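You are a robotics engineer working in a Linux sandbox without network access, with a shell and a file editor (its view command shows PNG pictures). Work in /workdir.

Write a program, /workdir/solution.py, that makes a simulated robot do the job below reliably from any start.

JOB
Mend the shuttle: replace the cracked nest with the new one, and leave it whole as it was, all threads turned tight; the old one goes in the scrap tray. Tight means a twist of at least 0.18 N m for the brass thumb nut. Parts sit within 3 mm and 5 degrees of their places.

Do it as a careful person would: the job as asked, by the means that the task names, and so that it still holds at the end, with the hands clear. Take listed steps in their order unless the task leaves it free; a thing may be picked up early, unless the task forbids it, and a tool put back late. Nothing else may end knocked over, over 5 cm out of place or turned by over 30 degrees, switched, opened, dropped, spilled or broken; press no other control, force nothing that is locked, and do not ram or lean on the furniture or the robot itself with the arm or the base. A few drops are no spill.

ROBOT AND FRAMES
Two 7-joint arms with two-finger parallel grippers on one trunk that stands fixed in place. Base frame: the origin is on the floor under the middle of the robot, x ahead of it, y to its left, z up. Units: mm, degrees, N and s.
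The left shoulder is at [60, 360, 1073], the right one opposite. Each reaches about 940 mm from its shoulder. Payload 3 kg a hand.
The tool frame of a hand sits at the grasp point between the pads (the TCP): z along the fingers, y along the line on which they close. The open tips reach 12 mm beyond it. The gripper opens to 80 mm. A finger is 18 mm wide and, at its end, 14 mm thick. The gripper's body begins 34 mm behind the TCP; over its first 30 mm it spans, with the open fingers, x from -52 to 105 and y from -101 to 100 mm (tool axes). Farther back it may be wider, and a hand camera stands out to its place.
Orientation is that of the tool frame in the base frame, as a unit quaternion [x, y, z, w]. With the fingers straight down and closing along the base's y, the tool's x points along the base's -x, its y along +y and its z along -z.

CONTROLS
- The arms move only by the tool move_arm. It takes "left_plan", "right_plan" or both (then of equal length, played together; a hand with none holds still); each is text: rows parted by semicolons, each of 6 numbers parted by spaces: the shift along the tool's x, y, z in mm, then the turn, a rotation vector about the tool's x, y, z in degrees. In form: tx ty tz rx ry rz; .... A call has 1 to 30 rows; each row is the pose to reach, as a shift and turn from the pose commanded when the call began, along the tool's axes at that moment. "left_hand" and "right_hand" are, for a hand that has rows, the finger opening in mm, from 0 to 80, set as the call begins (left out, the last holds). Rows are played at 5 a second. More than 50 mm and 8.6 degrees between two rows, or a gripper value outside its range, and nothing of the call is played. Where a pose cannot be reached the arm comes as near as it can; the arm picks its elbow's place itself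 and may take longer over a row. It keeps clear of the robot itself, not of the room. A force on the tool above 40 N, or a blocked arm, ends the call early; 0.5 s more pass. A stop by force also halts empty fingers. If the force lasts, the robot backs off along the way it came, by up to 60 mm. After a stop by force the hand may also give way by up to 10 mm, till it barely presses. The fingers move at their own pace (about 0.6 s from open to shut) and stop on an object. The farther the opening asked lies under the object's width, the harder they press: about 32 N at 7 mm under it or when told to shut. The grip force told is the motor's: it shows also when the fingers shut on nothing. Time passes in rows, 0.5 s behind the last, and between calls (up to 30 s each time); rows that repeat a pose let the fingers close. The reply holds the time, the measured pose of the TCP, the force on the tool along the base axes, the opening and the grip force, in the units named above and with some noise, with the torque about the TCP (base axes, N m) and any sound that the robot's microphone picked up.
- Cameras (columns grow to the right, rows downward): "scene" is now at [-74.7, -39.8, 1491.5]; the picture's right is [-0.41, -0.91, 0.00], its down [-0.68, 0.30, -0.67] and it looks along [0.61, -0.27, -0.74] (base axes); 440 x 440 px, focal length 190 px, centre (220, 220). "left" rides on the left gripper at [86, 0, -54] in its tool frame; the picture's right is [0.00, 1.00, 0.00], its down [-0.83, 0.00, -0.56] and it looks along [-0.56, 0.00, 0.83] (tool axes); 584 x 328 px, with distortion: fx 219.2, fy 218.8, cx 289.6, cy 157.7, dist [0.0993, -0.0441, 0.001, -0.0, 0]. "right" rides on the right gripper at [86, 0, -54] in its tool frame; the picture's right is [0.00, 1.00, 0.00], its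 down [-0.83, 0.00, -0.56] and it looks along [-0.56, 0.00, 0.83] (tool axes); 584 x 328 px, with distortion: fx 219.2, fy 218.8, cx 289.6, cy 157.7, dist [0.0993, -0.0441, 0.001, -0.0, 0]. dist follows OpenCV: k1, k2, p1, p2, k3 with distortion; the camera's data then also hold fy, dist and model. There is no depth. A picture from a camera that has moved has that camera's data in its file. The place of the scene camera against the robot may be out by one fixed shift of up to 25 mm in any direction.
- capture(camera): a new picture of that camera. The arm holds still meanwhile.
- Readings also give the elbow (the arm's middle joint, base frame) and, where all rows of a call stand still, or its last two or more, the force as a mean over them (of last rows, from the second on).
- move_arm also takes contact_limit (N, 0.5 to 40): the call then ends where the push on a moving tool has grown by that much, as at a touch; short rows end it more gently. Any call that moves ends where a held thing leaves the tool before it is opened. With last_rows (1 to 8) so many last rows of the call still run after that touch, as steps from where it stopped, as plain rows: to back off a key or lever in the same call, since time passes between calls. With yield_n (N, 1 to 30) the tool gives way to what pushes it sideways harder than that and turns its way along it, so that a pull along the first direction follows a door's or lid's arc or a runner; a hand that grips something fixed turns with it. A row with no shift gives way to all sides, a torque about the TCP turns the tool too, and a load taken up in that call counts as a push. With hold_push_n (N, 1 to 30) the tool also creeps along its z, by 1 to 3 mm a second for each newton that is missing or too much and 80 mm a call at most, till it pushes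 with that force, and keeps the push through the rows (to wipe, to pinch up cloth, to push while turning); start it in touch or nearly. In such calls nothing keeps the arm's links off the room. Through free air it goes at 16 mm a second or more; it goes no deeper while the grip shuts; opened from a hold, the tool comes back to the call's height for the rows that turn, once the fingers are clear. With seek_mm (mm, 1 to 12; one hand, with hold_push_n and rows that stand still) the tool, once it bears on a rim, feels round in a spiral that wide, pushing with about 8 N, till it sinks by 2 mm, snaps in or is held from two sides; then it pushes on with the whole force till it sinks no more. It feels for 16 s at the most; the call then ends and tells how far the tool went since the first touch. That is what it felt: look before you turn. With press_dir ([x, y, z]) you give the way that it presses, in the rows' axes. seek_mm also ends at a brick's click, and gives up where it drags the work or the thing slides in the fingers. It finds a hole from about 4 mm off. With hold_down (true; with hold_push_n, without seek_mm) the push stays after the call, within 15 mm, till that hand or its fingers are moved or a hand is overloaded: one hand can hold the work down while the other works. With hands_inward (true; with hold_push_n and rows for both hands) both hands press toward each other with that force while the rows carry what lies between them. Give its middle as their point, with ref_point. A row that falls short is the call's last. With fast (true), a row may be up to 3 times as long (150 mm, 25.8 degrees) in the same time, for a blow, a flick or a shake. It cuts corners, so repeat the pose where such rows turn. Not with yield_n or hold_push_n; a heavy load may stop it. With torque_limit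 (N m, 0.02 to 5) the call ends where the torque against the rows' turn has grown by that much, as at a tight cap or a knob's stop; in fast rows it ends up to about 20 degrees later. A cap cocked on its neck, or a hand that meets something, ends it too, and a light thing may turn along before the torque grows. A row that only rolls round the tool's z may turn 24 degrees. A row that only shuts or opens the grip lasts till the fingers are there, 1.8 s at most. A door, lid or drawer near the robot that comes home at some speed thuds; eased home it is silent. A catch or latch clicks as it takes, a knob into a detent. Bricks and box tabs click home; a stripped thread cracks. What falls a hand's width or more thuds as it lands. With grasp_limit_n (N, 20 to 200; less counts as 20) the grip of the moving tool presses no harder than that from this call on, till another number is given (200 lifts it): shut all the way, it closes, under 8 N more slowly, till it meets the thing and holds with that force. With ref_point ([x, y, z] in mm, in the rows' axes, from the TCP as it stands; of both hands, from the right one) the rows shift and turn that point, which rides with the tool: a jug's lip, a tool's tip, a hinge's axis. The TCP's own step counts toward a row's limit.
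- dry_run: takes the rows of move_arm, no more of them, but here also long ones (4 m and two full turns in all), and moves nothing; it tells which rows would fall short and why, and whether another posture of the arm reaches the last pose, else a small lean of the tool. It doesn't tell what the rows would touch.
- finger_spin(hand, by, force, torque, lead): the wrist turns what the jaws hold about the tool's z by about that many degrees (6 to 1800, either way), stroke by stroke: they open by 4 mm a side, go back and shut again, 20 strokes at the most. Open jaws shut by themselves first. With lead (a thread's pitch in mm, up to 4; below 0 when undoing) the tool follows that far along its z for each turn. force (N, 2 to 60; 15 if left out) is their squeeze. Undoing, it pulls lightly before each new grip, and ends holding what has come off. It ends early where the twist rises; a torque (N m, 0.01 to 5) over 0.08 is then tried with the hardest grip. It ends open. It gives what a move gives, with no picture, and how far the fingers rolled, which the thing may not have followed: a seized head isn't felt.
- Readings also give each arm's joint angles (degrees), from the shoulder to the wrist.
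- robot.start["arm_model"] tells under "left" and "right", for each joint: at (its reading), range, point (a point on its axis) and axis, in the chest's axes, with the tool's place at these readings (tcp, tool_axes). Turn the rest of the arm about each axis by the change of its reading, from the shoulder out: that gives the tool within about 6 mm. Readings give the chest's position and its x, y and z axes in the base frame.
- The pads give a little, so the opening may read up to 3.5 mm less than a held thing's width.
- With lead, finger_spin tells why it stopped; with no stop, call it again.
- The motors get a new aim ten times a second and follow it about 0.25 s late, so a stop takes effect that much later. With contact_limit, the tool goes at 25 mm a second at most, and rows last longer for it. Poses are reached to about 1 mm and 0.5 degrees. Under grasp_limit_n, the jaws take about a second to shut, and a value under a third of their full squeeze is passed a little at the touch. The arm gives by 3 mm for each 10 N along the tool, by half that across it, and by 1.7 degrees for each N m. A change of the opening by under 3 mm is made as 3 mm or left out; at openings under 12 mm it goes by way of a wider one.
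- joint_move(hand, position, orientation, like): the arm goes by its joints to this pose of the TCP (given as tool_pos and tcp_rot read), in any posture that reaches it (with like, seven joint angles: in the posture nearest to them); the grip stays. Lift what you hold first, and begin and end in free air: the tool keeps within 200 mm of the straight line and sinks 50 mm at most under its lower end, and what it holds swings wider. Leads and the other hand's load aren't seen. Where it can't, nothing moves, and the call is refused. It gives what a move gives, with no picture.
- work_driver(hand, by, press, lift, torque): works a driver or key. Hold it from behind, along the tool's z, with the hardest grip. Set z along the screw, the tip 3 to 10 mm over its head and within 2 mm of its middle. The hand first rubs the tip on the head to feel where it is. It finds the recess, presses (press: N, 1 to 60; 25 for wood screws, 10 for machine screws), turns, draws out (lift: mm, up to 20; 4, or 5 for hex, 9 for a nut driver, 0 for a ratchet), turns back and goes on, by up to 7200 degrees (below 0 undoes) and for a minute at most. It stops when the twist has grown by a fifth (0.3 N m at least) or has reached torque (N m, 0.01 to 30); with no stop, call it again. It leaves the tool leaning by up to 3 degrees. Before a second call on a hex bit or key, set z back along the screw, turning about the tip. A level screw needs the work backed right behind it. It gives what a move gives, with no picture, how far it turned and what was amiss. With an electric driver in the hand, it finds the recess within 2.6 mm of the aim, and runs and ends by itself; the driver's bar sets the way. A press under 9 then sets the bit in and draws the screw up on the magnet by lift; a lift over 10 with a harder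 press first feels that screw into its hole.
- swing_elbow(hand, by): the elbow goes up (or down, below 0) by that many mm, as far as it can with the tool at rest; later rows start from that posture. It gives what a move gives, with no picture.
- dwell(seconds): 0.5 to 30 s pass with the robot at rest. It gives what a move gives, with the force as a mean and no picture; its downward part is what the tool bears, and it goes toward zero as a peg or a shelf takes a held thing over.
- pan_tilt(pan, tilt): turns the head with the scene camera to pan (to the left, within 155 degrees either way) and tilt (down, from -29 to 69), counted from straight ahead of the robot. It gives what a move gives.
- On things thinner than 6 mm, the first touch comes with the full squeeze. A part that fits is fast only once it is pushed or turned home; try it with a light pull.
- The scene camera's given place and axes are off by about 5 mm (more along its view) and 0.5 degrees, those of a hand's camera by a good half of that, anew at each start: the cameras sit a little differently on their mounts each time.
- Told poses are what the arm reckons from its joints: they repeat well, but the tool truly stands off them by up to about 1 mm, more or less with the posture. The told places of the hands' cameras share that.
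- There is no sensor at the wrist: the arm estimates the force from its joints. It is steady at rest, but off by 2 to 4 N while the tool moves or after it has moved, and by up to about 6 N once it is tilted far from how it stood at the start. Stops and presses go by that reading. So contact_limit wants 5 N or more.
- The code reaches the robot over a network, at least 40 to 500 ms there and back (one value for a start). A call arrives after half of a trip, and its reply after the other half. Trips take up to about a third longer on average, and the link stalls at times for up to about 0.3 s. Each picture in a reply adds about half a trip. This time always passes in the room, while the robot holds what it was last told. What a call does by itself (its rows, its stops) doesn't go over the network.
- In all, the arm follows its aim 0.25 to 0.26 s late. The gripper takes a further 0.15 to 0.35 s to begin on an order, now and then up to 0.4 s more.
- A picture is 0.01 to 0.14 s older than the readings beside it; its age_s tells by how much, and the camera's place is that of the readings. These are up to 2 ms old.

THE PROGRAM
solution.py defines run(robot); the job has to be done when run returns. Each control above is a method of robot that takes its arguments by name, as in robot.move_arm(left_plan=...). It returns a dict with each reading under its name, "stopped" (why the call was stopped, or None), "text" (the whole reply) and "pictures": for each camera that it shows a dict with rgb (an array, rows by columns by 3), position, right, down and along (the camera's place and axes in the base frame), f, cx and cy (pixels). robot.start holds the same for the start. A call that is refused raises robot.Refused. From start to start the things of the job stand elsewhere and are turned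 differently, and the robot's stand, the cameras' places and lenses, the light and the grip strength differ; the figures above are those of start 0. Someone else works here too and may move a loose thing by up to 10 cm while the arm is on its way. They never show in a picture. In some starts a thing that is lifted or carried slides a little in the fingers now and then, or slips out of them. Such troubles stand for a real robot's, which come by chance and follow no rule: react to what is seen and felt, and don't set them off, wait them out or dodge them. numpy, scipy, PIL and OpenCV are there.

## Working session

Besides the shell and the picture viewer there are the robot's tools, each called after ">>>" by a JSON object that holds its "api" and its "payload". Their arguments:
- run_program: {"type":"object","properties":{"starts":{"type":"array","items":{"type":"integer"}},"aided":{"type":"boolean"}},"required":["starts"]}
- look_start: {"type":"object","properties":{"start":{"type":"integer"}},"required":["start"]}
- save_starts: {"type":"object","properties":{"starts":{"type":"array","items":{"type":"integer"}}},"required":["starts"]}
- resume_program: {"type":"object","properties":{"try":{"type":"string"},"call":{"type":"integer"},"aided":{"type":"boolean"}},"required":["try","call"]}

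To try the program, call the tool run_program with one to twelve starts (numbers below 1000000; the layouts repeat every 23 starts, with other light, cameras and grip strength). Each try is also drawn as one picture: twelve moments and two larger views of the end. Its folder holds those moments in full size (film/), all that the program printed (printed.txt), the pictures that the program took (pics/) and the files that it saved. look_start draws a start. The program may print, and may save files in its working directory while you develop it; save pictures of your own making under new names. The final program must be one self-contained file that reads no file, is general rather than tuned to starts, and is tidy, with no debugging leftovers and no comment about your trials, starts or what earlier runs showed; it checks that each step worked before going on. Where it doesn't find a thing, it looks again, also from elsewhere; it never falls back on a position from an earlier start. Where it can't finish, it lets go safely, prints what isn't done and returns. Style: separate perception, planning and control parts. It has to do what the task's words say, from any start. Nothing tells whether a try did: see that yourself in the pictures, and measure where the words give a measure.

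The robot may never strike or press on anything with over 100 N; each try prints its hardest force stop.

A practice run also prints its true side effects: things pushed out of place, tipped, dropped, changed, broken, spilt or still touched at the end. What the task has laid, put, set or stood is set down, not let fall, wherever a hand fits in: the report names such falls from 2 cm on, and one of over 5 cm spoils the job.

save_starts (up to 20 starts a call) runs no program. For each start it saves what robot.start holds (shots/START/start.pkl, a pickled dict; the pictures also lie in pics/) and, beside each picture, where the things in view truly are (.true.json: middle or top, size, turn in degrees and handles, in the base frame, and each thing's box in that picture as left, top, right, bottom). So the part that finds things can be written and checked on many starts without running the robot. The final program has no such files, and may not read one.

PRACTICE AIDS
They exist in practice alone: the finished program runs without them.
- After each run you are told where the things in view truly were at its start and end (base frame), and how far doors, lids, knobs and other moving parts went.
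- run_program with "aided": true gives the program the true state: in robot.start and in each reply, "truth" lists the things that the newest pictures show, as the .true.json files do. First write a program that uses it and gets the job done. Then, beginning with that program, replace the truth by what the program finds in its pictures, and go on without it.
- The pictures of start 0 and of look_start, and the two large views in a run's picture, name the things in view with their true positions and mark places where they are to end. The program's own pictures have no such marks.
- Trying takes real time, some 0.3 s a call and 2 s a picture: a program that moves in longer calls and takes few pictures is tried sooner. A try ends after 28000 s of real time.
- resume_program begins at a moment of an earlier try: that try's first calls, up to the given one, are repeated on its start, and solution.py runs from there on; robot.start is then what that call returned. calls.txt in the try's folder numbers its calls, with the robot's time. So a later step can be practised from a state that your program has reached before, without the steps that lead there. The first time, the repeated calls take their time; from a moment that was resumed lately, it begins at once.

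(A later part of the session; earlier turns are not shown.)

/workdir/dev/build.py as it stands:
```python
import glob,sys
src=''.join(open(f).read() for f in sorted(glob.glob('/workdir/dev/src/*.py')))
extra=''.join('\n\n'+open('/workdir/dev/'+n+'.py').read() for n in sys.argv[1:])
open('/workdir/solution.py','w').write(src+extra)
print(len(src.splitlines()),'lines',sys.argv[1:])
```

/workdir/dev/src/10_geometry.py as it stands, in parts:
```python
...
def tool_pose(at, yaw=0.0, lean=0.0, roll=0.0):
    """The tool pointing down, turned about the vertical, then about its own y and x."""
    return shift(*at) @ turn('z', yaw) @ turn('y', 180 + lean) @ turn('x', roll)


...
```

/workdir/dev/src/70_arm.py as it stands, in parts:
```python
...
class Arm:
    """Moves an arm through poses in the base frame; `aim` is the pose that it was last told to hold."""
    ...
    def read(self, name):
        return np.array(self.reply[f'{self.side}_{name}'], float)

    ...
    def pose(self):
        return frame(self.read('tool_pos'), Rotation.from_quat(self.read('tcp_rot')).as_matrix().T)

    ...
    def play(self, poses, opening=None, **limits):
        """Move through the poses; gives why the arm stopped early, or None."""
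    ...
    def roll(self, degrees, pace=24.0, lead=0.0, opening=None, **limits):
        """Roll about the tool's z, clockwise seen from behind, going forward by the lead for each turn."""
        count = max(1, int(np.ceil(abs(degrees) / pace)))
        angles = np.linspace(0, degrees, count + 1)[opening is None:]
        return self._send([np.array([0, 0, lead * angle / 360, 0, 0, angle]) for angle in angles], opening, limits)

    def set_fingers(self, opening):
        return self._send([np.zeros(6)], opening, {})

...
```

```bash
cd /workdir && cat runs/017_start0/log.txt | cut -c1-260; cat runs/017_start0/printed.txt | tail
```

```text
start 119.9985940608322 {'centre': [770.0, -283.0, 765.0], 'yaw': 91.0, 'tilt': 0, 'foot_top_z': [756.0, 774.0]}
free 0.1 went 12.0 None
free 0.1 went 2.7 stopped in row 3 (right hand): the torque grew by the amount asked; the commanded pose is now the measured one
free 0.15 went 11.9 None
free 0.15 went 12.0 None
free 0.2 went 12.0 None
free 0.2 went 12.0 None
free 0.25 went 12.0 None
free 0.25 went 12.0 None
step yaw 6.0 Tz 0.14 w 26.5 {'centre': [770.0, -283.0, 765.0], 'yaw': -24.0, 'tilt': 0, 'foot_top_z': [756.0, 774.0]}
step yaw 2.1 Tz 0.15 w 26.5 {'centre': [770.0, -283.0, 765.0], 'yaw': -28.0, 'tilt': 0, 'foot_top_z': [756.0, 774.0]}
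step yaw -1.9 Tz 0.21 w 26.5 {'centre': [770.0, -283.0, 765.0], 'yaw': -32.0, 'tilt': 0, 'foot_top_z': [756.0, 774.0]}
step yaw -5.9 Tz 0.27 w 26.5 {'centre': [770.0, -283.0, 765.0], 'yaw': -36.0, 'tilt': 0, 'foot_top_z': [756.0, 774.0]}
step yaw -9.8 Tz 0.3 w 26.5 {'centre': [770.0, -283.0, 765.0], 'yaw': -40.0, 'tilt': 0, 'foot_top_z': [756.0, 774.0]}
step yaw -13.7 Tz 0.22 w 26.5 {'centre': [770.0, -283.0, 765.0], 'yaw': -43.0, 'tilt': 0, 'foot_top_z': [756.0, 774.0]}
step yaw -17.5 Tz 0.42 w 26.5 {'centre': [770.0, -283.0, 765.0], 'yaw': -47.0, 'tilt': 0, 'foot_top_z': [756.0, 774.0]}
step yaw -21.5 Tz 0.22 w 26.8 {'centre': [770.0, -283.0, 765.0], 'yaw': -47.0, 'tilt': 0, 'foot_top_z': [756.0, 774.0]}
step yaw -25.6 Tz 0.31 w 26.8 {'centre': [770.0, -283.0, 765.0], 'yaw': -47.0, 'tilt': 0, 'foot_top_z': [756.0, 774.0]}
step yaw -29.6 Tz 0.13 w 26.5 {'centre': [770.0, -283.0, 765.0], 'yaw': -47.0, 'tilt': 0, 'foot_top_z': [756.0, 774.0]}
step yaw -33.6 Tz 0.21 w 26.8 {'centre': [770.0, -283.0, 765.0], 'yaw': -47.0, 'tilt': 0, 'foot_top_z': [756.0, 774.0]}
step yaw -37.5 Tz 0.36 w 26.8 {'centre': [770.0, -283.0, 765.0], 'yaw': -47.0, 'tilt': 0, 'foot_top_z': [756.0, 774.0]}
step yaw -41.3 Tz 0.34 w 26.8 {'centre': [770.0, -283.0, 765.0], 'yaw': -48.0, 'tilt': 0, 'foot_top_z': [756.0, 774.0]}
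step yaw -45.4 Tz 0.33 w 27.0 {'centre': [770.0, -283.0, 765.0], 'yaw': -48.0, 'tilt': 0, 'foot_top_z': [756.0, 774.0]}
tight 0.2 went 3.0 Tz -0.04 w 26.8 stopped in row 3 (right hand): the torque grew by the amount asked; the commanded pose is now the measured one {'centre': [770.0, -283.0, 765.0], 'yaw': -48.0, 'tilt': 0, 'foot_top_z': [756.0, 774.0]}
tight 0.25 went 1.1 Tz -0.1 w 27.0 stopped in row 3 (right hand): the torque grew by the amount asked; the commanded pose is now the measured one {'centre': [770.0, -283.0, 765.0], 'yaw': -48.0, 'tilt': 0, 'foot_top_z': [756.0, 774.0]}
tight 0.3 went 23.8 Tz 0.19 w 26.8 None {'centre': [770.0, -283.0, 765.0], 'yaw': -49.0, 'tilt': 0, 'foot_top_z': [756.0, 774.0]}
tight 0.35 went 13.9 Tz 0.04 w 26.5 stopped in row 10 (right hand): the torque grew by the amount asked; the commanded pose is now the measured one {'centre': [770.0, -283.0, 765.0], 'yaw': -49.0, 'tilt': 0, 'foot_top_z': [756.0, 774.0]}
tight 0.4 went 15.2 Tz 0.19 w 26.5 stopped in row 11 (right hand): the torque grew by the amount asked; the commanded pose is now the measured one {'centre': [770.0, -283.0, 765.0], 'yaw': -50.0, 'tilt': 0, 'foot_top_z': [756.0, 774.0]}
tight 0.45 went 16.5 Tz 0.08 w 26.5 stopped in row 13 (right hand): the torque grew by the amount asked; the commanded pose is now the measured one {'centre': [770.0, -283.0, 765.0], 'yaw': -51.0, 'tilt': 0, 'foot_top_z': [756.0, 774.0]}
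tight 0.2 went 2.6 Tz 0.06 w 27.0 stopped in row 3 (right hand): the torque grew by the amount asked; the commanded pose is now the measured one {'centre': [770.0, -283.0, 765.0], 'yaw': -51.0, 'tilt': 0, 'foot_top_z': [756.0, 774.0]}
tight 0.25 went 4.6 Tz 0.04 w 27.0 stopped in row 4 (right hand): the torque grew by the amount asked; the commanded pose is now the measured one {'centre': [770.0, -283.0, 765.0], 'yaw': -51.0, 'tilt': 0, 'foot_top_z': [756.0, 774.0]}
tight 0.3 went 12.4 Tz 0.2 w 26.8 stopped in row 9 (right hand): the torque grew by the amount asked; the commanded pose is now the measured one {'centre': [770.0, -283.0, 765.0], 'yaw': -51.0, 'tilt': 0, 'foot_top_z': [756.0, 774.0]}
tight 0.35 went 23.9 Tz 0.16 w 26.8 None {'centre': [770.0, -283.0, 765.0], 'yaw': -51.0, 'tilt': 0, 'foot_top_z': [756.0, 774.0]}
tight 0.4 went 24.0 Tz 0.3 w 26.8 None {'centre': [770.0, -283.0, 765.0], 'yaw': -52.0, 'tilt': 0, 'foot_top_z': [756.0, 774.0]}
tight 0.45 went 23.8 Tz 0.13 w 26.8 None {'centre': [770.0, -283.0, 765.0], 'yaw': -52.0, 'tilt': 0, 'foot_top_z': [756.0, 774.0]}
```

```bash
cd /workdir && grep -l finger_spin runs/*/solution.py; grep -h -i "spin\|rolled" runs/*/printed.txt | cut -c1-330 | head -30; for r in runs/015_*; do echo -n "$r "; grep -o " g [0-9.]*" $r/log.txt | sort -k2 -n | tail -1; done
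```

```text
runs/004_start0/solution.py
runs/005_start0/solution.py
runs/006_start0/solution.py
runs/012_start0/solution.py
spin t 18.1 p [770.1, -282.9, 769.7] ypr [164.8  -0.3  -0. ] F [1.4, 0.4, -0.6] T [0.07, 0.1, -0.01] w 27.0 g 31.3 j [-19.1, 59.3, 32.6, 82.0, -37.6, 49.5, -139.3] stop the arm was blocked; the commanded pose is now the measured one
the right forearm leant on something, up to 72 N | hardest press of base, trunk or arm so far: 72 N | stops so far: 1 | stopped: the arm was blocked; the commanded pose is now the measured one | fingers rolled: -154.0 | strokes: 2 ['chest axes', 'head pan, tilt', 'hardest press of base, trunk or arm so far', 'stops so far', 'fin
spin t 24.2 p [770.1, -282.9, 769.8] ypr [170.5  -0.2  -0.5] F [2.0, 2.8, 1.0] T [0.11, 0.03, 0.17] w 27.0 g 31.8 j [-19.2, 59.6, 33.1, 81.7, -38.5, 50.0, -144.6] stop the arm was blocked (forearm on something outside); the commanded pose is now the measured one
the right forearm leant on something, up to 88 N | hardest press of base, trunk or arm so far: 87 N | stops so far: 2 | stopped: the arm was blocked (forearm on something outside); the commanded pose is now the measured one | fingers rolled: -11.0 | strokes: 1 ['chest axes', 'head pan, tilt', 'hardest press of base, trunk or arm
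spin t 28.1 p [770.1, -282.9, 769.8] ypr [171.7  -0.2  -0.5] F [0.1, 3.1, 0.4] T [-0.03, 0.02, 0.13] w 27.0 g 31.6 j [-19.3, 59.6, 33.1, 81.8, -38.6, 50.0, -145.8] stop the arm was blocked (forearm on something outside); the commanded pose is now the measured one
the right forearm leant on something, up to 86 N | hardest press of base, trunk or arm so far: 87 N | stops so far: 3 | stopped: the arm was blocked (forearm on something outside); the commanded pose is now the measured one | fingers rolled: -2.0 | strokes: 1 ['chest axes', 'head pan, tilt', 'hardest press of base, trunk or arm 
spin t 33.7 p [770.1, -282.8, 769.8] ypr [175.5  -0.3  -0.6] F [2.5, -19.4, 5.4] T [0.18, -0.08, 0.07] w 27.0 g 32.3 j [-19.7, 59.6, 33.5, 82.0, -39.2, 50.0, -149.2] stop the arm was blocked; the commanded pose is now the measured one
the right forearm leant on something, up to 94 N | hardest press of base, trunk or arm so far: 93 N | stops so far: 4 | stopped: the arm was blocked; the commanded pose is now the measured one | fingers rolled: -1.0 | strokes: 1 ['chest axes', 'head pan, tilt', 'hardest press of base, trunk or arm so far', 'stops so far', 'finge
spin t 35.0 p [770.1, -282.9, 769.8] ypr [176.3  -0.3  -0.7] F [-2.0, -10.9, 1.7] T [0.07, 0.0, 0.04] w 27.0 g 31.7 j [-19.6, 59.6, 33.5, 81.9, -39.1, 50.0, -150.0] stop the arm was blocked; the commanded pose is now the measured one
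the right forearm leant on something, up to 82 N | hardest press of base, trunk or arm so far: 93 N | stops so far: 5 | stopped: the arm was blocked; the commanded pose is now the measured one | fingers rolled: 0.0 | strokes: 0 ['chest axes', 'head pan, tilt', 'hardest press of base, trunk or arm so far', 'stops so far', 'finger
spin t 37.4 p [770.1, -282.8, 769.8] ypr [177.9  -0.3  -0.6] F [0.3, -22.0, 3.7] T [0.18, -0.24, 0.04] w 27.0 g 32.1 j [-19.8, 59.7, 33.6, 82.0, -39.3, 50.0, -151.6] stop the arm was blocked; the commanded pose is now the measured one
the right forearm leant on something, up to 82 N | hardest press of base, trunk or arm so far: 93 N | stops so far: 6 | stopped: the arm was blocked; the commanded pose is now the measured one | fingers rolled: 0.0 | strokes: 0 ['chest axes', 'head pan, tilt', 'hardest press of base, trunk or arm so far', 'stops so far', 'finger
spin t 38.9 p [770.1, -282.8, 769.8] ypr [179.1  -0.3  -0.6] F [2.1, -21.3, 1.1] T [0.36, -0.24, 0.07] w 27.0 g 31.5 j [-20.0, 59.7, 33.7, 82.1, -39.5, 49.9, -152.7] stop the arm was blocked; the commanded pose is now the measured one
the right forearm leant on something, up to 97 N | hardest press of base, trunk or arm so far: 96 N | stops so far: 7 | stopped: the arm was blocked; the commanded pose is now the measured one | fingers rolled: 0.0 | strokes: 0 ['chest axes', 'head pan, tilt', 'hardest press of base, trunk or arm so far', 'stops so far', 'finger
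spin t 40.5 p [769.9, -282.8, 769.8] ypr [-179.8   -0.5   -0.6] F [8.2, -18.5, 3.6] T [0.09, -0.01, 0.07] w 27.0 g 31.0 j [-19.7, 59.6, 33.5, 82.1, -39.2, 49.9, -154.0] stop the arm was blocked; the commanded pose is now the measured one
the right forearm leant on something, up to 93 N | hardest press of base, trunk or arm so far: 96 N | stops so far: 8 | stopped: the arm was blocked; the commanded pose is now the measured one | fingers rolled: 0.0 | strokes: 0 ['chest axes', 'head pan, tilt', 'hardest press of base, trunk or arm so far', 'stops so far', 'finger
spin t 31.6 p [770.5, -282.6, 770.8] ypr [45.   0.   0.1] F [0.2, 2.0, 0.4] T [-0.2, 0.06, 0.02] w 41.9 g 0.1 j [-13.3, 56.6, 24.8, 82.2, -28.3, 47.5, -24.0] stop None
fingers rolled: -140.0 | strokes: 2 [365.1, -397.1, 1184.0]
spin t 47.6 p [769.8, -283.3, 771.6] ypr [45.1 -0.1 -0.2] F [-0.2, 1.1, -1.7] T [-0.01, -0.06, 0.03] w 41.6 g 0.0 j [-11.6, 55.6, 22.4, 82.9, -26.0, 46.5, -25.1] stop None
fingers rolled: -140.0 | strokes: 2 [363.8, -391.2, 1188.0]
spin t 63.8 p [770.5, -282.6, 771.8] ypr [45.  -0.   0.3] F [-1.2, 0.8, 1.8] T [0.03, -0.23, 0.15] w 41.6 g 0.1 j [-10.6, 55.4, 21.0, 82.7, -23.8, 46.3, -26.3] stop None
fingers rolled: -140.0 | strokes: 2 [364.0, -387.0, 1189.1]
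spin t 80.1 p [769.8, -283.0, 772.8] ypr [44.8 -0.3 -0. ] F [0.0, 1.6, 0.7] T [-0.04, -0.14, 0.07] w 41.6 g 0.1 j [-9.5, 54.7, 19.6, 83.2, -22.5, 45.7, -26.6] stop None
fingers rolled: -140.0 | strokes: 2 [363.0, -383.0, 1192.0]
spin t 96.2 p [770.0, -282.9, 773.3] ypr [45.   0.1 -0. ] F [-0.8, 0.8, 1.3] T [0.01, -0.14, 0.06] w 41.6 g 0.1 j [-7.7, 54.3, 17.4, 83.0, -19.9, 45.8, -28.3] stop None
fingers rolled: -140.0 | strokes: 2 [362.9, -375.9, 1193.0]
spin t 112.4 p [770.2, -282.6, 774.2] ypr [45.2 -0.1 -0.1] F [-1.3, 2.4, 0.0] T [-0.15, -0.26, 0.04] w 41.6 g 0.0 j [-6.3, 53.8, 15.6, 83.4, -17.9, 45.1, -29.3] stop None
fingers rolled: -140.0 | strokes: 2 [363.1, -371.0, 1196.1]
spin t 128.8 p [770.3, -282.9, 775.2] ypr [45.1  0.  -0. ] F [-0.7, 1.4, -0.3] T [-0.12, -0.17, 0.16] w 41.6 g 0.0 j [-5.2, 53.5, 14.2, 83.4, -16.2, 45.2, -30.2] stop None
fingers rolled: -140.0 | strokes: 2 [361.8, -367.0, 1197.1]
runs/015_start0 runs/015_start10 runs/015_start11 runs/015_start12 runs/015_start15 runs/015_start17 runs/015_start19 runs/015_start3 runs/015_start6 runs/015_start9 
```

```bash
cd /workdir && cat > dev/exp_torque.py <<'EOF'
def run(robot):
    arm = Arm(robot, 'right')
    out = []
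    def nut():
        rep = robot.capture(camera='right')
        c = [t for t in rep.get('truth', []) if t['name'] == 'brass thumb nut']
        c = [t for t in c if abs(t['centre'][1] + 283) < 8]
        return c[0]['yaw'] if c else None
    def say(*a):
        out.append(' '.join(map(str, a)))
    def regrip(yaw, z=771.5, lean=0):
        p = tool_pose((770, -282.7, z), yaw, lean)
        arm.roll(arm.yaw - yaw, opening=39)
        arm.play([p, p])
        arm.play([p, p], 0)
        for _ in range(2):
            if arm.read('grasp_force') < 12: arm.set_fingers(0)
    def extra(rep):
        skip = ('left_', 'right_', 'chest', 'head pan', 'time', 'right joints', 'left joints')
        return ' | '.join(l for l in rep['text'].split('\n') if not l.startswith(skip))
    try:
        say('start', arm.yaw, nut())
        arm.roll(arm.yaw + 24)
        say('first', arm.yaw, nut())
        for k in range(3):
            regrip(60); arm.roll(96); say('fast', 'Tz', arm.read('torque')[2], nut())
        for k in range(2):
            regrip(60); arm.roll(96, pace=48, fast=True); say('faster', 'Tz', arm.read('torque')[2], nut())
        for z in (768, 775, 779):
            regrip(60, z); arm.roll(48, pace=4); say('z', z, 'Tz', arm.read('torque')[2], arm.width, nut())
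        for tq in (0.2, 0.25, 0.3, 0.4):
            regrip(20)
            rep = robot.finger_spin(hand='right', by=30, torque=tq, lead=1.25)
            arm.reply = rep; arm.aim = arm.pose
            say('spin', tq, 't', rep['time'], 'yaw', arm.yaw, arm.pose[:3, 3], arm.width, extra(rep), nut())
    finally:
        open('log.txt', 'w').write('\n'.join(out) + '\n')
EOF
python dev/build.py exp_torque; grep -n "def tool_pose" -A6 dev/src/10_geometry.py
```

```text
1801 lines ['exp_torque']
70:def tool_pose(at, yaw=0.0, lean=0.0, roll=0.0):
71-    """The tool pointing down, turned about the vertical, then about its own y and x."""
72-    return shift(*at) @ turn('z', yaw) @ turn('y', 180 + lean) @ turn('x', roll)
73-
74-
75-def tool_angles(pose):
76-    """Yaw, lean and roll of a tool pose; the yaw counts through the range of the wrist without a jump."""
```

>>> {"api": "resume_program", "payload": {"try": "016_start0", "call": 180, "aided": true}}

```text
start 0: the program crashed; ended at 371 s after 22 calls; force stops 0; side effects: nest nut is still touched; picture: runs/018_start0/film.png
truly, at the start (base frame, mm): new nest middle [642.0, -404.0, 732.0], turned 47.0 degrees; brass thumb nut middle [770.0, -207.0, 765.0], turned -90.0 degrees; brass thumb nut middle [770.0, -283.0, 765.0], turned -90.0 degrees; cracked nest middle [770.0, -245.0, 744.0], turned -90.0 degrees; scrap tray top [716.0, 1.0, 724.0], turned -91.0 degrees; white plug middle [605.0, 142.0, 726.0], turned 180.0 degrees; white plug middle [651.0, 142.0, 726.0], turned -180.0 degrees; scrap tray middle [716.0, 1.0, 740.0], turned -91.0 degrees; white test lead middle [628.0, 259.0, 722.0]; power lever middle [772.0, 257.0, 811.0], turned to -22.0 degrees (shut -22.0, open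 22.0); green test lead middle [791.0, 106.0, 722.0]
truly, at the end (base frame, mm): new nest middle [770.0, -245.0, 744.0], turned 89.0 degrees; brass thumb nut middle [638.0, -166.0, 729.0], turned 32.0 degrees; brass thumb nut middle [770.0, -283.0, 765.0], turned -56.0 degrees; cracked nest middle [716.0, 1.0, 736.0], turned 179.0 degrees; scrap tray top [716.0, 1.0, 724.0], turned -91.0 degrees; leaflet middle [1034.0, -202.0, 853.0], turned -72.0 degrees; scrap tray middle [716.0, 1.0, 740.0], turned -91.0 degrees; white test lead middle [628.0, 259.0, 722.0]; white plug middle [605.0, 142.0, 726.0], turned 180.0 degrees; power lever middle [772.0, 257.0, 811.0], turned to -22.0 degrees (shut -22.0, open 22.0); green test lead middle [791.0, 106.0, 722.0]; green plug middle [908.0, 83.0, 726.0], turned -90.0 degrees; white plug middle [651.0, 142.0, 726.0], turned -180.0 degrees; green plug middle [908.0, 129.0, 726.0], turned -90.0 degrees
truly, parts that move: power lever turns from -22 (shut) to 22 (open) degrees: -22 at the start, -22 to -22 on the way, -22 at the end
Traceback (most recent call last):
  File "solution.py", line 1245, in _call
    self.reply = getattr(self.robot, control)(**arguments)
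                 ~~~~~~~~~~~~~~~~~~~~~~~~~~~~^^^^^^^^^^^^^
Refused: row 1 steps farther than a row can; nothing moved

The above exception was the direct cause of the following exception:

Traceback (most recent call last):
  File "solution.py", line 1831, in run
    regrip(60); arm.roll(96, pace=48, fast=True); say('faster', 'Tz', arm.read('torque')[2], nut())
                ~~~~~~~~^^^^^^^^^^^^^^^^^^^^^^^^
  File "solution.py", line 1280, in roll
    return self._send([np.array([0, 0, lead * angle / 360, 0, 0, angle]) for angle in angles], opening, limits)
           ~~~~~~~~~~^^^^^^^^^^^^^^^^^^^^^^^^^^^^^^^^^^^^^^^^^^^^^^^^^^^^^^^^^^^^^^^^^^^^^^^^^^^^^^^^^^^^^^^^^^
  File "solution.py", line 1256, in _send
    stopped = self._call('move_arm', **arguments, **limits)
  File "solution.py", line 1247, in _call
    raise Trouble(f'{control} was refused: {refusal}') from refusal
<run_path>.Trouble: move_arm was refused: row 1 steps farther than a row can; nothing moved
```

```bash
cd /workdir && cat runs/018_start0/log.txt | cut -c1-400; cat runs/018_start0/printed.txt | tail
```

```text
start 119.9985940608322 91.0
first -23.96055101813512 -49.0
fast Tz 0.32 -53.0
fast Tz 0.15 -55.0
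fast Tz 0.27 -56.0
    regrip(60); arm.roll(96, pace=48, fast=True); say('faster', 'Tz', arm.read('torque')[2], nut())
                ~~~~~~~~^^^^^^^^^^^^^^^^^^^^^^^^
  File "solution.py", line 1280, in roll
    return self._send([np.array([0, 0, lead * angle / 360, 0, 0, angle]) for angle in angles], opening, limits)
           ~~~~~~~~~~^^^^^^^^^^^^^^^^^^^^^^^^^^^^^^^^^^^^^^^^^^^^^^^^^^^^^^^^^^^^^^^^^^^^^^^^^^^^^^^^^^^^^^^^^^
  File "solution.py", line 1256, in _send
    stopped = self._call('move_arm', **arguments, **limits)
  File "solution.py", line 1247, in _call
    raise Trouble(f'{control} was refused: {refusal}') from refusal
<run_path>.Trouble: move_arm was refused: row 1 steps farther than a row can; nothing moved
```

```bash
cd /workdir && sed -i 's/arm.roll(96, pace=48, fast=True)/arm.roll(96)/' dev/exp_torque.py && python dev/build.py exp_torque
```

```text
1801 lines ['exp_torque']
```

>>> {"api": "resume_program", "payload": {"try": "016_start0", "call": 180, "aided": true}}

```text
start 0: the program crashed; ended at 385 s after 35 calls; force stops 2, the hardest at 40 N; side effects: none; picture: runs/019_start0/film.png
truly, at the start (base frame, mm): new nest middle [642.0, -404.0, 732.0], turned 47.0 degrees; brass thumb nut middle [770.0, -207.0, 765.0], turned -90.0 degrees; brass thumb nut middle [770.0, -283.0, 765.0], turned -90.0 degrees; cracked nest middle [770.0, -245.0, 744.0], turned -90.0 degrees; scrap tray top [716.0, 1.0, 724.0], turned -91.0 degrees; white plug middle [605.0, 142.0, 726.0], turned 180.0 degrees; white plug middle [651.0, 142.0, 726.0], turned -180.0 degrees; scrap tray middle [716.0, 1.0, 740.0], turned -91.0 degrees; white test lead middle [628.0, 259.0, 722.0]; power lever middle [772.0, 257.0, 811.0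], turned to -22.0 degrees (shut -22.0, open 22.0); green test lead middle [791.0, 106.0, 722.0]
truly, at the end (base frame, mm): new nest middle [770.0, -245.0, 744.0], turned 89.0 degrees; brass thumb nut middle [638.0, -166.0, 729.0], turned 32.0 degrees; brass thumb nut middle [770.0, -283.0, 765.0], turned -61.0 degrees; cracked nest middle [716.0, 1.0, 736.0], turned 179.0 degrees; scrap tray top [716.0, 1.0, 724.0], turned -91.0 degrees; leaflet middle [1034.0, -202.0, 853.0], turned -72.0 degrees; scrap tray middle [716.0, 1.0, 740.0], turned -91.0 degrees; white test lead middle [628.0, 259.0, 722.0]; white plug middle [605.0, 142.0, 726.0], turned 180.0 degrees; power lever middle [772.0, 257.0, 811.0], turned to -22.0 degrees (shut -22.0, open 22.0); green test lead middle [791.0, 106.0, 722.0]; green plug middle [908.0, 83.0, 726.0], turned -90.0 degrees; white plug middle [651.0, 142.0, 726.0], turned -180.0 degrees; green plug middle [908.0, 129.0, 726.0], turned -90.0 degrees
truly, parts that move: power lever turns from -22 (shut) to 22 (open) degrees: -22 at the start, -22 to -22 on the way, -22 at the end
Traceback (most recent call last):
  File "solution.py", line 1245, in _call
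    self.reply = getattr(self.robot, control)(**arguments)
                 ~~~~~~~~~~~~~~~~~~~~~~~~~~~~^^^^^^^^^^^^^
Refused: row 1 steps farther than a row can; nothing moved

The above exception was the direct cause of the following exception:

Traceback (most recent call last):
  File "solution.py", line 1833, in run
    regrip(60, z); arm.roll(48, pace=4); say('z', z, 'Tz', arm.read('torque')[2], arm.width, nut())
    ~~~~~~^^^^^^^
  File "solution.py", line 1817, in regrip
    arm.play([p, p])
    ~~~~~~~~^^^^^^^^
  File "solution.py", line 1270, in play
    stopped = self._send([self._row(self.aim, pose) for pose in poses[first:first + self.ROWS]],
  File "solution.py", line 1256, in _send
    stopped = self._call('move_arm', **arguments, **limits)
  File "solution.py", line 1247, in _call
    raise Trouble(f'{control} was refused: {refusal}') from refusal
<run_path>.Trouble: move_arm was refused: row 1 steps farther than a row can; nothing moved
```

```bash
cd /workdir && cat runs/019_start0/log.txt | cut -c1-400; cat runs/019_start0/printed.txt | tail
```

```text
start 119.9985940608322 91.0
first -24.050223708090286 -49.0
fast Tz -0.08 -53.0
fast Tz 0.38 -53.0
fast Tz 0.23 -55.0
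faster Tz 0.16 -55.0
faster Tz 0.21 -56.0
z 768 Tz 0.74 26.8 -61.0
    arm.play([p, p])
    ~~~~~~~~^^^^^^^^
  File "solution.py", line 1270, in play
    stopped = self._send([self._row(self.aim, pose) for pose in poses[first:first + self.ROWS]],
                         None if first else opening, limits)
  File "solution.py", line 1256, in _send
    stopped = self._call('move_arm', **arguments, **limits)
  File "solution.py", line 1247, in _call
    raise Trouble(f'{control} was refused: {refusal}') from refusal
<run_path>.Trouble: move_arm was refused: row 1 steps farther than a row can; nothing moved
```

```bash
cd /workdir && python - <<'EOF'
s=open('dev/exp_torque.py').read()
a=s.index("        for k in range(3):\n            regrip(60); arm.roll(96)")
b=s.index("        for tq in")
s=s[:a]+s[b:]
s=s.replace("arm.roll(arm.yaw + 24)","arm.roll(arm.yaw - 20)").replace("(0.2, 0.25, 0.3, 0.4)","(0.2, 0.2, 0.25, 0.25, 0.3, 0.4)")
open('dev/exp_torque.py','w').write(s)
EOF
python dev/build.py exp_torque
```

```text
1801 lines ['exp_torque']
```

>>> {"api": "resume_program", "payload": {"try": "016_start0", "call": 180, "aided": true}}

```text
start 0: the program ran to its end; ended at 425 s after 33 calls; force stops 0; side effects: none; picture: runs/020_start0/film.png
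truly, at the start (base frame, mm): new nest middle [642.0, -404.0, 732.0], turned 47.0 degrees; brass thumb nut middle [770.0, -207.0, 765.0], turned -90.0 degrees; brass thumb nut middle [770.0, -283.0, 765.0], turned -90.0 degrees; cracked nest middle [770.0, -245.0, 744.0], turned -90.0 degrees; scrap tray top [716.0, 1.0, 724.0], turned -91.0 degrees; white plug middle [605.0, 142.0, 726.0], turned 180.0 degrees; white plug middle [651.0, 142.0, 726.0], turned -180.0 degrees; scrap tray middle [716.0, 1.0, 740.0], turned -91.0 degrees; white test lead middle [628.0, 259.0, 722.0]; power lever middle [772.0, 257.0, 811.0], turned to -22.0 degrees (shut -22.0, open 22.0); green test lead middle [791.0, 106.0, 722.0]
truly, at the end (base frame, mm): new nest middle [770.0, -245.0, 744.0], turned 89.0 degrees; brass thumb nut middle [638.0, -166.0, 729.0], turned 32.0 degrees; brass thumb nut middle [770.0, -283.0, 765.0], turned -45.0 degrees; cracked nest middle [716.0, 1.0, 736.0], turned 179.0 degrees; scrap tray top [716.0, 1.0, 724.0], turned -91.0 degrees; leaflet middle [1034.0, -202.0, 853.0], turned -72.0 degrees; scrap tray middle [716.0, 1.0, 740.0], turned -91.0 degrees; white test lead middle [628.0, 259.0, 722.0]; white plug middle [605.0, 142.0, 726.0], turned 180.0 degrees; power lever middle [772.0, 257.0, 811.0], turned to -22.0 degrees (shut -22.0, open 22.0); green test lead middle [791.0, 106.0, 722.0]; green plug middle [908.0, 83.0, 726.0], turned -90.0 degrees; white plug middle [651.0, 142.0, 726.0], turned -180.0 degrees; green plug middle [908.0, 129.0, 726.0], turned -90.0 degrees
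truly, parts that move: power lever turns from -22 (shut) to 22 (open) degrees: -22 at the start, -22 to -22 on the way, -22 at the end
```

```bash
cd /workdir && cat runs/020_start0/log.txt | cut -c1-400; cat runs/020_start0/printed.txt | tail -3
```

```text
start 119.9985940608322 91.0
first 19.87887419168291 -10.0
spin 0.2 t 364.1 yaw -10.554699567136737 [ 769.8 -282.9  770.9] 41.9 fingers rolled: 12.0 | strokes: 2 | stopped: the twist at the wrist rose to the torque asked for -43.0
spin 0.2 t 379.0 yaw 11.478185594900339 [ 771.2 -282.8  770.8] 41.9 fingers rolled: 1.0 | strokes: 2 | stopped: the twist at the wrist rose to the torque asked for -44.0
spin 0.25 t 388.7 yaw -10.32662389836186 [ 770.  -282.9  771.9] 41.9 fingers rolled: 30.0 | strokes: 1 -44.0
spin 0.25 t 404.6 yaw 9.641541761201609 [ 770.3 -283.   771.8] 42.1 fingers rolled: 1.0 | strokes: 2 | stopped: the twist at the wrist rose to the torque asked for -44.0
spin 0.3 t 414.9 yaw -10.098172160999852 [ 770.4 -282.8  771.4] 41.9 fingers rolled: 30.0 | strokes: 1 -45.0
spin 0.4 t 424.4 yaw -10.440816697636507 [ 770.2 -283.   771.5] 41.9 fingers rolled: 30.0 | strokes: 1 -45.0
```

```bash
cd /workdir && cat dev/src/50_scene.py dev/src/60_plan.py
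```

```text
# =============================================================================
# Perception: keeping track of the parts
# =============================================================================

class Scene:
    """Where the shuttle and the parts are, kept up to date from the pictures."""

    def __init__(self):
        self.camera = Camera()
        self.shuttle = self.room = None
        self.parts = {}                 # the parts whose places are known
        self.missing = {}               # the others, each with the place at which to begin looking
        self.mounted = set()            # the parts that sit on the studs
        self.held = self.hold = None    # the part in the hand, and its pose in the tool's frame

    def things(self, *without):
        return [self.shuttle] + [thing for name, thing in self.parts.items() if name not in without]

    def seat(self, name):
        return self.shuttle.pose @ SEATS[name]

    def search(self, name, views):
        return Search(KINDS[name], views, self.things(name), self.room)

    def set_up(self, views, shuttle):
        """Make a first map from some views and the shuttle's rough pose."""
        pose, _ = fit_shuttle_and_camera(views, shuttle, AS_FOUND.values(), self.camera)
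        self.shuttle = Thing(SHUTTLE, pose)
        self.parts = {name: thing.moved(pose) for name, thing in AS_FOUND.items()}
        self.mounted = set(self.parts)
        self.missing = {name: self.shuttle.at for name in KINDS if name not in self.parts}
        self.map_room(views)
        for view in views:
            self.follow_loose(view)

    def map_room(self, views):
        self.room = Room(views, self.things(), self.shuttle.at)

    def observe(self, view):
        """Take in a new picture."""
        if self.held:
            thing, grade = self.search(self.held, [view]).in_hand(view.tool @ self.hold)
            if grade > LIKELY:
                self.hold = inverse(view.tool) @ thing.pose
            view.cover.append(Thing(thing.shape, view.tool @ self.hold))
        self.follow_shuttle(view)
        self.follow_loose(view)

    def follow_shuttle(self, view):
        """From close by, fit the shuttle anew; this also takes out the arm's own error there."""
        if np.linalg.norm(view.tool[:2, 3] - self.shuttle.at[:2]) > 60 or distance(view.tool, self.shuttle.pose) > 140:
            return
        back = inverse(self.shuttle.pose)
        pose, share = fit_shuttle([view], self.shuttle.pose, [self.parts[name].moved(back) for name in self.mounted],
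                                  [thing for name, thing in self.parts.items() if name not in self.mounted])
        if share > POSSIBLE:
            self.shuttle = Thing(SHUTTLE, pose)
            self.parts.update({name: self.parts[name].moved(pose @ back) for name in self.mounted})

    def follow_loose(self, view):
        """Check each loose part where it is thought to be, and look for the missing ones."""
        for name in KINDS:
            if name in self.mounted or name == self.held:
                continue
            search, known = self.search(name, [view]), self.parts.get(name)
            in_sight = search.visible(known, view)[1] if known else 0.0
            if known and (in_sight < 0.35 or distance(known.pose, view.eye()) > 450):
                continue
            sighting = search.refine(known.pose) if known else best_of([])
            if sighting.grade < SURE:
                other = search.anywhere()
                if other.grade >= SURE and tilt_of(other.thing.pose) < 5:
                    sighting = other
            if sighting.grade > LIKELY:
                self.found(name, sighting.thing)
            elif in_sight > 0.6 and sighting.grade < POSSIBLE:
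                self.lose(name, known.at)

    def gauge(self, name, view):
        """How far a mounted part is above its seat; None if the view does not show it on the studs."""
        search, seat = self.search(name, [view]), self.seat(name)
        thing, grade = best_of(search.settle(above(seat, z), np.eye(6)[:3], [0.3, 0.3, 3]) for z in (0, 3, 6))
        if grade < POSSIBLE:
            return None
        height = thing.at[2] - seat[2, 3]
        self.parts[name] = Thing(thing.shape, above(seat, height if height > 1.5 else 0))
        return height

    def screw(self, name, degrees):
        """A nut on its stud was turned clockwise; gives the height at which that leaves it."""
        seat = self.seat(name)
        height = np.clip(self.parts[name].at[2] - seat[2, 3] - PITCH * degrees / 360, 0, THREAD + 1)
        self.parts[name] = Thing(NUT, above(seat, height))
        return self.parts[name].at[2]

    def identify(self, name, views, place):
        """Find out from views of several sides how a part lies near a place; False if it is not there."""
        search = self.search(name, views)
        lying = search.anywhere(near=place)
        if lying.grade < SURE:
            leaning = search.anywhere(free=True, near=place)
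            lying = leaning if leaning.grade > lying.grade + 0.03 else lying
        if lying.grade > LIKELY:
            self.found(name, lying.thing)
        return lying.grade > LIKELY

    def found(self, name, thing):
        self.parts[name] = thing
        self.missing.pop(name, None)

    def lose(self, name, place):
        self.parts.pop(name, None)
        self.mounted.discard(name)
        self.missing[name] = np.r_[place[:2], self.room.bench]
        if name == self.held:
            self.held = None

    def take(self, name, hold):
        del self.parts[name]
        self.mounted.discard(name)
        self.held, self.hold = name, hold

    def put(self, pose, mounted=False):
        """The held part is let go at this pose."""
        name, self.held = self.held, None
        self.parts[name] = Thing(KINDS[name].shape, pose).settled()
        if mounted:
            self.mounted.add(name)

    def in_tray(self, name):
        if name not in self.parts or 'tray' not in self.parts:
            return False
        part = self.parts[name].moved(inverse(self.parts['tray'].pose))
        corners = carry(part.pose, part.shape.corners)
        return bool((np.abs(corners[:, :2]) < TRAY_INSIDE + 4).all()) and part.highest() < TRAY_FLOOR + NEST_WIDTH + 3

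    def in_the_way(self, nut):
        """Whether a loose nut lies on something else or close to a nest."""
        part = self.parts[nut]
        nests = [thing for thing in self.parts.values() if thing.shape is NEST]
        return part.lowest() > self.room.bench + 3 or any(nest.gap(part.at) < 30 for nest in nests)


# =============================================================================
# Planning: the arm's postures
# =============================================================================

class Chain:
    """The joints of an arm. The third one swings the elbow, and names the posture."""

    ELBOW, WRIST = 3, 4

    def __init__(self, start, side):
        model, chest = start['arm_model'][side], frame(start['chest position'], start['chest axes'])
        self.readings, self.ranges = np.array(model['at'], float), np.array(model['range'], float)
        self.points = carry(chest, model['point'])
        self.axes = np.array([chest[:3, :3] @ axis / np.linalg.norm(axis) for axis in model['axis']])
        self.tool = chest @ frame(model['tcp'], model['tool_axes'])
        self.shoulder = self.points[1]

    def forward(self, joints):
        """The tool's pose, and a point and the axis of each joint."""
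        pose, points, axes = np.eye(4), [], []
        for point, axis, angle in zip(self.points, self.axes, joints - self.readings):
            points.append(carry(pose, point))
            axes.append(pose[:3, :3] @ axis)
            pose = pose @ nudge([*point, *axis * angle]) @ shift(*-point)
        return pose @ self.tool, np.array(points), np.array(axes)

    def solve(self, joints, goal, swing=None):
        """The joints that reach a pose with the least change, or with the given swing; None if out of reach."""
        joints = np.array(joints, float)
        if swing is not None:
            joints[2] = swing
        for _ in range(20):
            tool, points, axes = self.forward(joints)
            miss = np.r_[(goal - tool)[:3, 3] / 300, cv2.Rodrigues(goal[:3, :3] @ tool[:3, :3].T)[0][:, 0]]
            if np.linalg.norm(miss) < 1e-4:
                return joints
            slopes = np.vstack([np.cross(axes, tool[:3, 3] - points).T / 300, axes.T])
            slopes[:, 2] *= swing is None
            step = slopes.T @ np.linalg.solve(slopes @ slopes.T + 1e-4 * np.eye(6), miss)
            joints += np.degrees(step) * min(1.0, 0.4 / np.abs(step).max())
        return None

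    def usual(self, goal):
        """Joints with the elbow up from which to solve for a pose."""
        bearing = heading(goal[:3, 3] - self.shoulder)
        return np.array([bearing, 45, 0, 90, 0, 45, bearing - tool_angles(goal)[0]])

    def spare(self, joints, room):
        """By about how many mm a posture keeps its distance from the room and from the joints' ends."""
        if joints is None:
            return -np.inf
        gaps = room.gap(self.forward(joints)[1][[self.ELBOW, self.WRIST]]) - (150, 85)
        ends = np.r_[joints - self.ranges[:, 0] - 6, self.ranges[:, 1] - 6 - joints, joints[3] - 45, 60 - abs(joints[2])]
        return min(gaps.min(), 5 * ends.min())

    def reaches(self, goal, room):
        swing = 0.17 * tool_angles(goal)[0] - 20
        joints = self.solve(self.usual(goal), goal, swing)
        return joints is not None and any(self.spare(self.solve(joints, goal, swing + more), room) > 0
                                          for more in (0, -15, 15, -30))

    def posture_for(self, joints, start, path, room):
        """A better posture in which to begin a path; None if the present one will do."""
        def least_spare(posture):
            least = 0.0
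            for pose in path:
                posture = None if posture is None else self.solve(posture, pose)
                least = min(least, self.spare(posture, room))
            return least

        best, best_spare = None, least_spare(joints) + 3
        for change in (-12, 12, -24, 24, -36, 36):
            if best_spare >= 0:
                break
            other = self.solve(joints, start, joints[2] + change)
            if self.spare(other, room) >= min(0.0, self.spare(joints, room)) and least_spare(other) > best_spare:
                best, best_spare = other, least_spare(other)
        return best


# =============================================================================
# Planning: grasps, places and routes
# =============================================================================

Grasp = collections.namedtuple('Grasp', 'tool hold opening width margin')

PLAY = 12.0             # how much wider than a part the fingers open to let it go
RISE = 3.0              # how far above a part's middle the TCP holds it
STROKE = (-100, 120)    # the widest turn of the hand on a nut


class Planner:
    """Chooses tool poses that the arm reaches and at which the hand is clear.

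    Goals are functions that list, for a part's shape and its pose in the hand,
    the tool poses at which it could be let go, the best first.
    """

    MARGINS = (12.0, 5.0)
    FINGER_MARGIN = 2.2

    def __init__(self, chain, scene):
        self.chain, self.scene = chain, scene
        self.blocked = []    # grasps on the way to which the hand met something

    @staticmethod
    @functools.lru_cache
    def finger_points(opening):
        return np.vstack([carry(finger.pose, FINGER.surface) for finger in fingers_at(opening)])

    def gap(self, points, without=None):
        """The least distance of the points from the bench and the things on it."""
        bench = self.scene.room.bench
        low = points[points[:, 2] < bench + 125]
        return min(points[:, 2].min() - bench,
                   *(thing.gap(low).min(initial=np.inf) for thing in self.scene.things(without)))

    def clear(self, tool, opening, margin, without=None):
        return all(self.scene.room.gap(points).min() >= margin and self.gap(points, without) >= least
                   for body, least in ((PALM.corners, margin), (self.finger_points(opening), self.FINGER_MARGIN),
                                       (PALM.surface, margin)) for points in [carry(tool, body)])

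    @staticmethod
    def handy(tool):
        yaw, lean, roll = tool_angles(tool)
        return -115 <= yaw <= 190 and -50 <= lean <= 55 and abs(roll) <= 30

    def fits(self, tool, opening, margin, without=None):
        return (self.handy(tool) and self.clear(tool, opening, margin, without)
                and self.chain.reaches(tool, self.scene.room))

    # ----- grasps

    @staticmethod
    def grips(thing):
        """The ways to close on a part: its pose (of those that look alike), the closing axis, its width there."""
        if thing.shape is NUT:
            axis = thing.pose[:3, 2]
            across = np.cross(axis, [1, 0, 0] if abs(axis[2]) > 0.95 else [0, 0, 1])
            across /= np.linalg.norm(across)
            first = frame(thing.at, [np.cross(across, axis), across, axis])
            return [(pose, pose[:3, 1], NUT_WIDTH) for pose in (first @ turn('z', spin) for spin in range(0, 360, 15))]
        poses = [thing.pose, thing.pose @ turn('z', 180)]
        return ([(pose, pose[:3, 1], NEST_WIDTH) for pose in poses]
                + [(thing.pose, side * thing.pose[:3, 2], 2 * NEST_DROP) for side in (1, -1)])

    def grasps(self, thing, yaw_now):
        """All grasps of a part, the plainest first. A twisted one turns the part as the fingers shut."""
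        long = thing.shape is NEST
        choices = []
        for (pose, closing, width), offset, rise, lean, twist, cramped in itertools.product(
                [grip for grip in self.grips(thing) if abs(grip[1][2]) < 0.45],
                (0, -12, 12, -24, 24, -36, 36) if long else [0],
                (RISE, 6, 9, 12, 15) if long else (RISE, 4.5, 6, 9, 11.5),
                (0, 10, -10, 20, -20, -30, 30, 40, 48),
                (0, 14, -14, 28, -28, 42, -42) if long else [0],
                (False, True)):
            yaw = (heading(closing) - 90 + twist - LOWEST_YAW) % 360 + LOWEST_YAW
            cost = (abs(lean) / 8 + abs(twist) / 3 + abs(offset) / 8 + rise / 2 + 3 * cramped + 20 * abs(closing[2])
                    + abs(yaw - yaw_now) / 150 + max(0, abs(yaw - 10) - 100) / 15)
            choices.append((cost, pose, closing, width, offset, rise, lean, twist, cramped))
        for _, pose, closing, width, offset, rise, lean, twist, cramped in sorted(choices, key=lambda c: c[0]):
            at = carry(pose, [offset, 0, 0]) + [0, 0, rise]
            square = tool_pose(at, heading(closing) - 90, 0, -np.degrees(np.arcsin(closing[2]))) @ turn('y', lean)
            across = width / np.cos(np.radians(twist)) + 18 * np.tan(np.radians(abs(twist)))
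            yield Grasp(spun(square, twist, at), inverse(square) @ pose,
                        min(round(across + (10 if cramped else 17)), OPEN), width, self.MARGINS[cramped])

    def grasp(self, name, goals, yaw_now):
        """The plainest grasp of a part from which it can be brought to a goal; None if there is none."""
        thing, room = self.scene.parts[name], self.scene.room
        for grasp in self.grasps(thing, yaw_now):
            if (any(distance(grasp.tool, tool) < 5 and angle_between(grasp.tool, tool) < 8 for tool in self.blocked)
                    or not any(map(self.handy, goals(thing.shape, grasp.hold)))
                    or not self.fits(grasp.tool, grasp.opening, grasp.margin)):
                continue
            turned = grasp.tool @ grasp.hold
            body = carry(turned, thing.shape.surface)
            if abs(turned[:3, 0] @ thing.pose[:3, 0]) < 0.99 and thing.shape is NEST and (
                    room.gap(body).min() < 2 or self.gap(body, name) < -1):
                continue
            if self.release(name, grasp.hold, grasp.width, goals) is not None:
                return grasp
        return None

    def release(self, name, hold, width, goals):
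        """The best tool pose at which to let go a part that is held so; None if there is none."""
        return next((tool for margin in self.MARGINS for tool in goals(KINDS[name].shape, hold)
                     if self.fits(tool, round(width + PLAY), margin, name)), None)

    # ----- goals

    def spare_round(self, name, points):
        """How much bare mat would be left round a part at each of these points."""
        gaps = [thing.gap(points + [0, 0, 6]) for thing in self.scene.things(name)]
        radius = np.linalg.norm(KINDS[name].shape.corners[:, :2], axis=1).max()
        return np.min([self.scene.room.bare_radius(points), *gaps], axis=0) - radius

    def spots(self, name, near):
        """A few bare places on the mat for a part, each with room for the hand."""
        room = self.scene.room
        points = room.grid[::3, ::3, 0].reshape(-1, 3)
        spare = self.spare_round(name, points)
        cost = (np.linalg.norm(points - near, axis=1) + 6 * np.maximum(0, 50 - spare)
                + 6 * np.maximum(0, 140 - room.wall_gap(points)) + 6 * np.maximum(0, 140 - room.gap(points + [0, 0, 60]))
                + 6 * np.maximum(0, np.linalg.norm((points - self.chain.shoulder)[:, :2], axis=1) - 720))
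        chosen = []
        for point in points[np.argsort(cost)][spare[np.argsort(cost)] > 8]:
            if len(chosen) < 5 and all(np.linalg.norm(point - other) > 40 for other in chosen):
                chosen.append(point)
        return chosen

    def on_bench(self, name, near, upright=True):
        """Goals on the bare mat: upright, or else tipped by a quarter turn, from where it can be righted."""
        slack = (0, 6, -6, 12, -12, 20, -20) if name in NUTS else (0, 4, -4, 8, -8)
        tips = slack if upright else [side * 90 + more for more in slack for side in (1, -1)]
        spots, yaw_now = self.spots(name, near[:3, 3]), tool_angles(near)[0]
        yaws = sorted(range(-90, 121, 30), key=lambda yaw: abs(yaw - yaw_now))

        def goals(shape, hold):
            for tip in tips:
                tool = above(turn('y', tip) @ inverse(hold), -Thing(shape, turn('y', tip)).lowest())
                tool = turn('z', -tool_angles(tool)[0]) @ tool
                if self.handy(tool) and carry(tool, PALM.corners)[:, 2].min() > self.MARGINS[-1]:
                    yield from (shift(*spot) @ turn('z', yaw) @ tool for spot in spots
                                if self.spare_round(name, spot[None])[0] > 5 for yaw in yaws)
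        return goals

    def in_tray(self, shape, hold):
        """Goals for a nest flat on the tray's floor."""
        tray = self.scene.parts['tray'].pose @ shift(z=TRAY_FLOOR)
        for rest in OLD_KIND.rests[:4]:
            if (rest @ inverse(hold))[2, 2] < -0.6:
                tools = [tray @ shift(x) @ turn('z', end + skew) @ rest @ inverse(hold)
                         for x, skew in ((0, 0), (-13, 0), (13, 0), (0, 15), (0, -15)) for end in (0, 180)]
                yield from sorted(tools, key=lambda tool: abs(tool_angles(tool)[0] - 10) > 95)

    def on_studs(self, shape, hold):
        """Goals for a nest on the shuttle; it has to be held near its middle to be pushed home."""
        if abs(hold[0, 3]) < 16 and hold[2, 2] < -0.92:
            tools = [self.scene.seat('new nest') @ turn('z', end) @ inverse(hold) for end in (0, 180)]
            yield from sorted(tools, key=lambda tool: abs(tool_angles(tool)[0] - 10))

    def on_thread(self, name):
        """Goals for a nut, held straight, at the beginning of its stud's thread and of a stroke."""
        yaw = self.stroke(name)[1]

        def goals(shape, hold):
            if abs(hold[0, 3]) < 3.5 and -1 < hold[2, 3] < 8 and hold[2, 2] < -0.99:
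                place = self.scene.seat(name)[:3, 3] + [0, 0, THREAD]
                yield shift(*place) @ turn('z', yaw - tool_angles(inverse(hold))[0]) @ inverse(hold)
        return goals

    def stroke(self, name):
        """The widest range of yaw in which the hand can turn a nut."""
        place = self.scene.seat(name)[:3, 3] + [0, 0, RISE + 1]
        runs = itertools.groupby(range(STROKE[0], STROKE[1] + 1, 10), lambda yaw: self.clear(
            tool_pose(place, yaw), NUT_WIDTH + PLAY, self.MARGINS[-1], name))
        yaws = max((list(run) for clear, run in runs if clear), key=len, default=[0])
        return yaws[0], yaws[-1]

    def viewpoints(self, place, height):
        """Tool poses at a height over the bench from which the camera looks at a place, each from another side."""
        for yaws in ((0, 15, -15), (55, 40, 70), (-55, -40, -70), (105, 120, 90), (-100, -90), (165, 150, 180)):
            for lean, yaw in itertools.product((0, -15, 15, 30), yaws):
                tool = tool_pose((0, 0, self.scene.room.bench + height), yaw, lean)
                eye = tool @ CAMERA_SEAT
                aim = eye[:3, 3] + eye[:3, 2] * (place[2] - eye[2, 3]) / eye[2, 2]
                tool = shift(*place - aim) @ tool
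                if self.fits(tool, OPEN, self.MARGINS[0]):
                    yield tool
                    break

    # ----- routes

    def route(self, start, goal, opening):
        """The corners of a clear way between two tool poses: up, across and down; None if there is none."""
        scene, room = self.scene, self.scene.room
        body = [PALM.surface, self.finger_points(round(opening))]
        if scene.held:
            body.append(carry(scene.hold, KINDS[scene.held].shape.surface))
        body = np.vstack(body)

        def raised(tool, level):
            return above(tool, max(0.0, room.bench + level - carry(tool, body)[:, 2].min()))

        def off_wall(tool, least):
            return shift(*room.wall[:3] * max(0.0, least - room.wall_gap(tool[:3, 3]))) @ tool

        def clear(tool):
            points = carry(tool, body)
            return room.gap(points).min() >= room_margin and self.gap(points) >= 5

        room_margin = min(11.0, *(room.wall_gap(carry(tool, body)).min() for tool in (start, goal))) - 1
        for level, least in itertools.product(range(72 if scene.missing else 48, 260, 12), (0, 150)):
            first, last = raised(start, level), raised(goal, level)
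            corners = [first, off_wall(first, least), off_wall(last, least), last]
            if all(clear(tool) for a, b in itertools.pairwise(corners) for tool in glide(a, b, 10, 5)):
                return corners + [goal]
        return None
```

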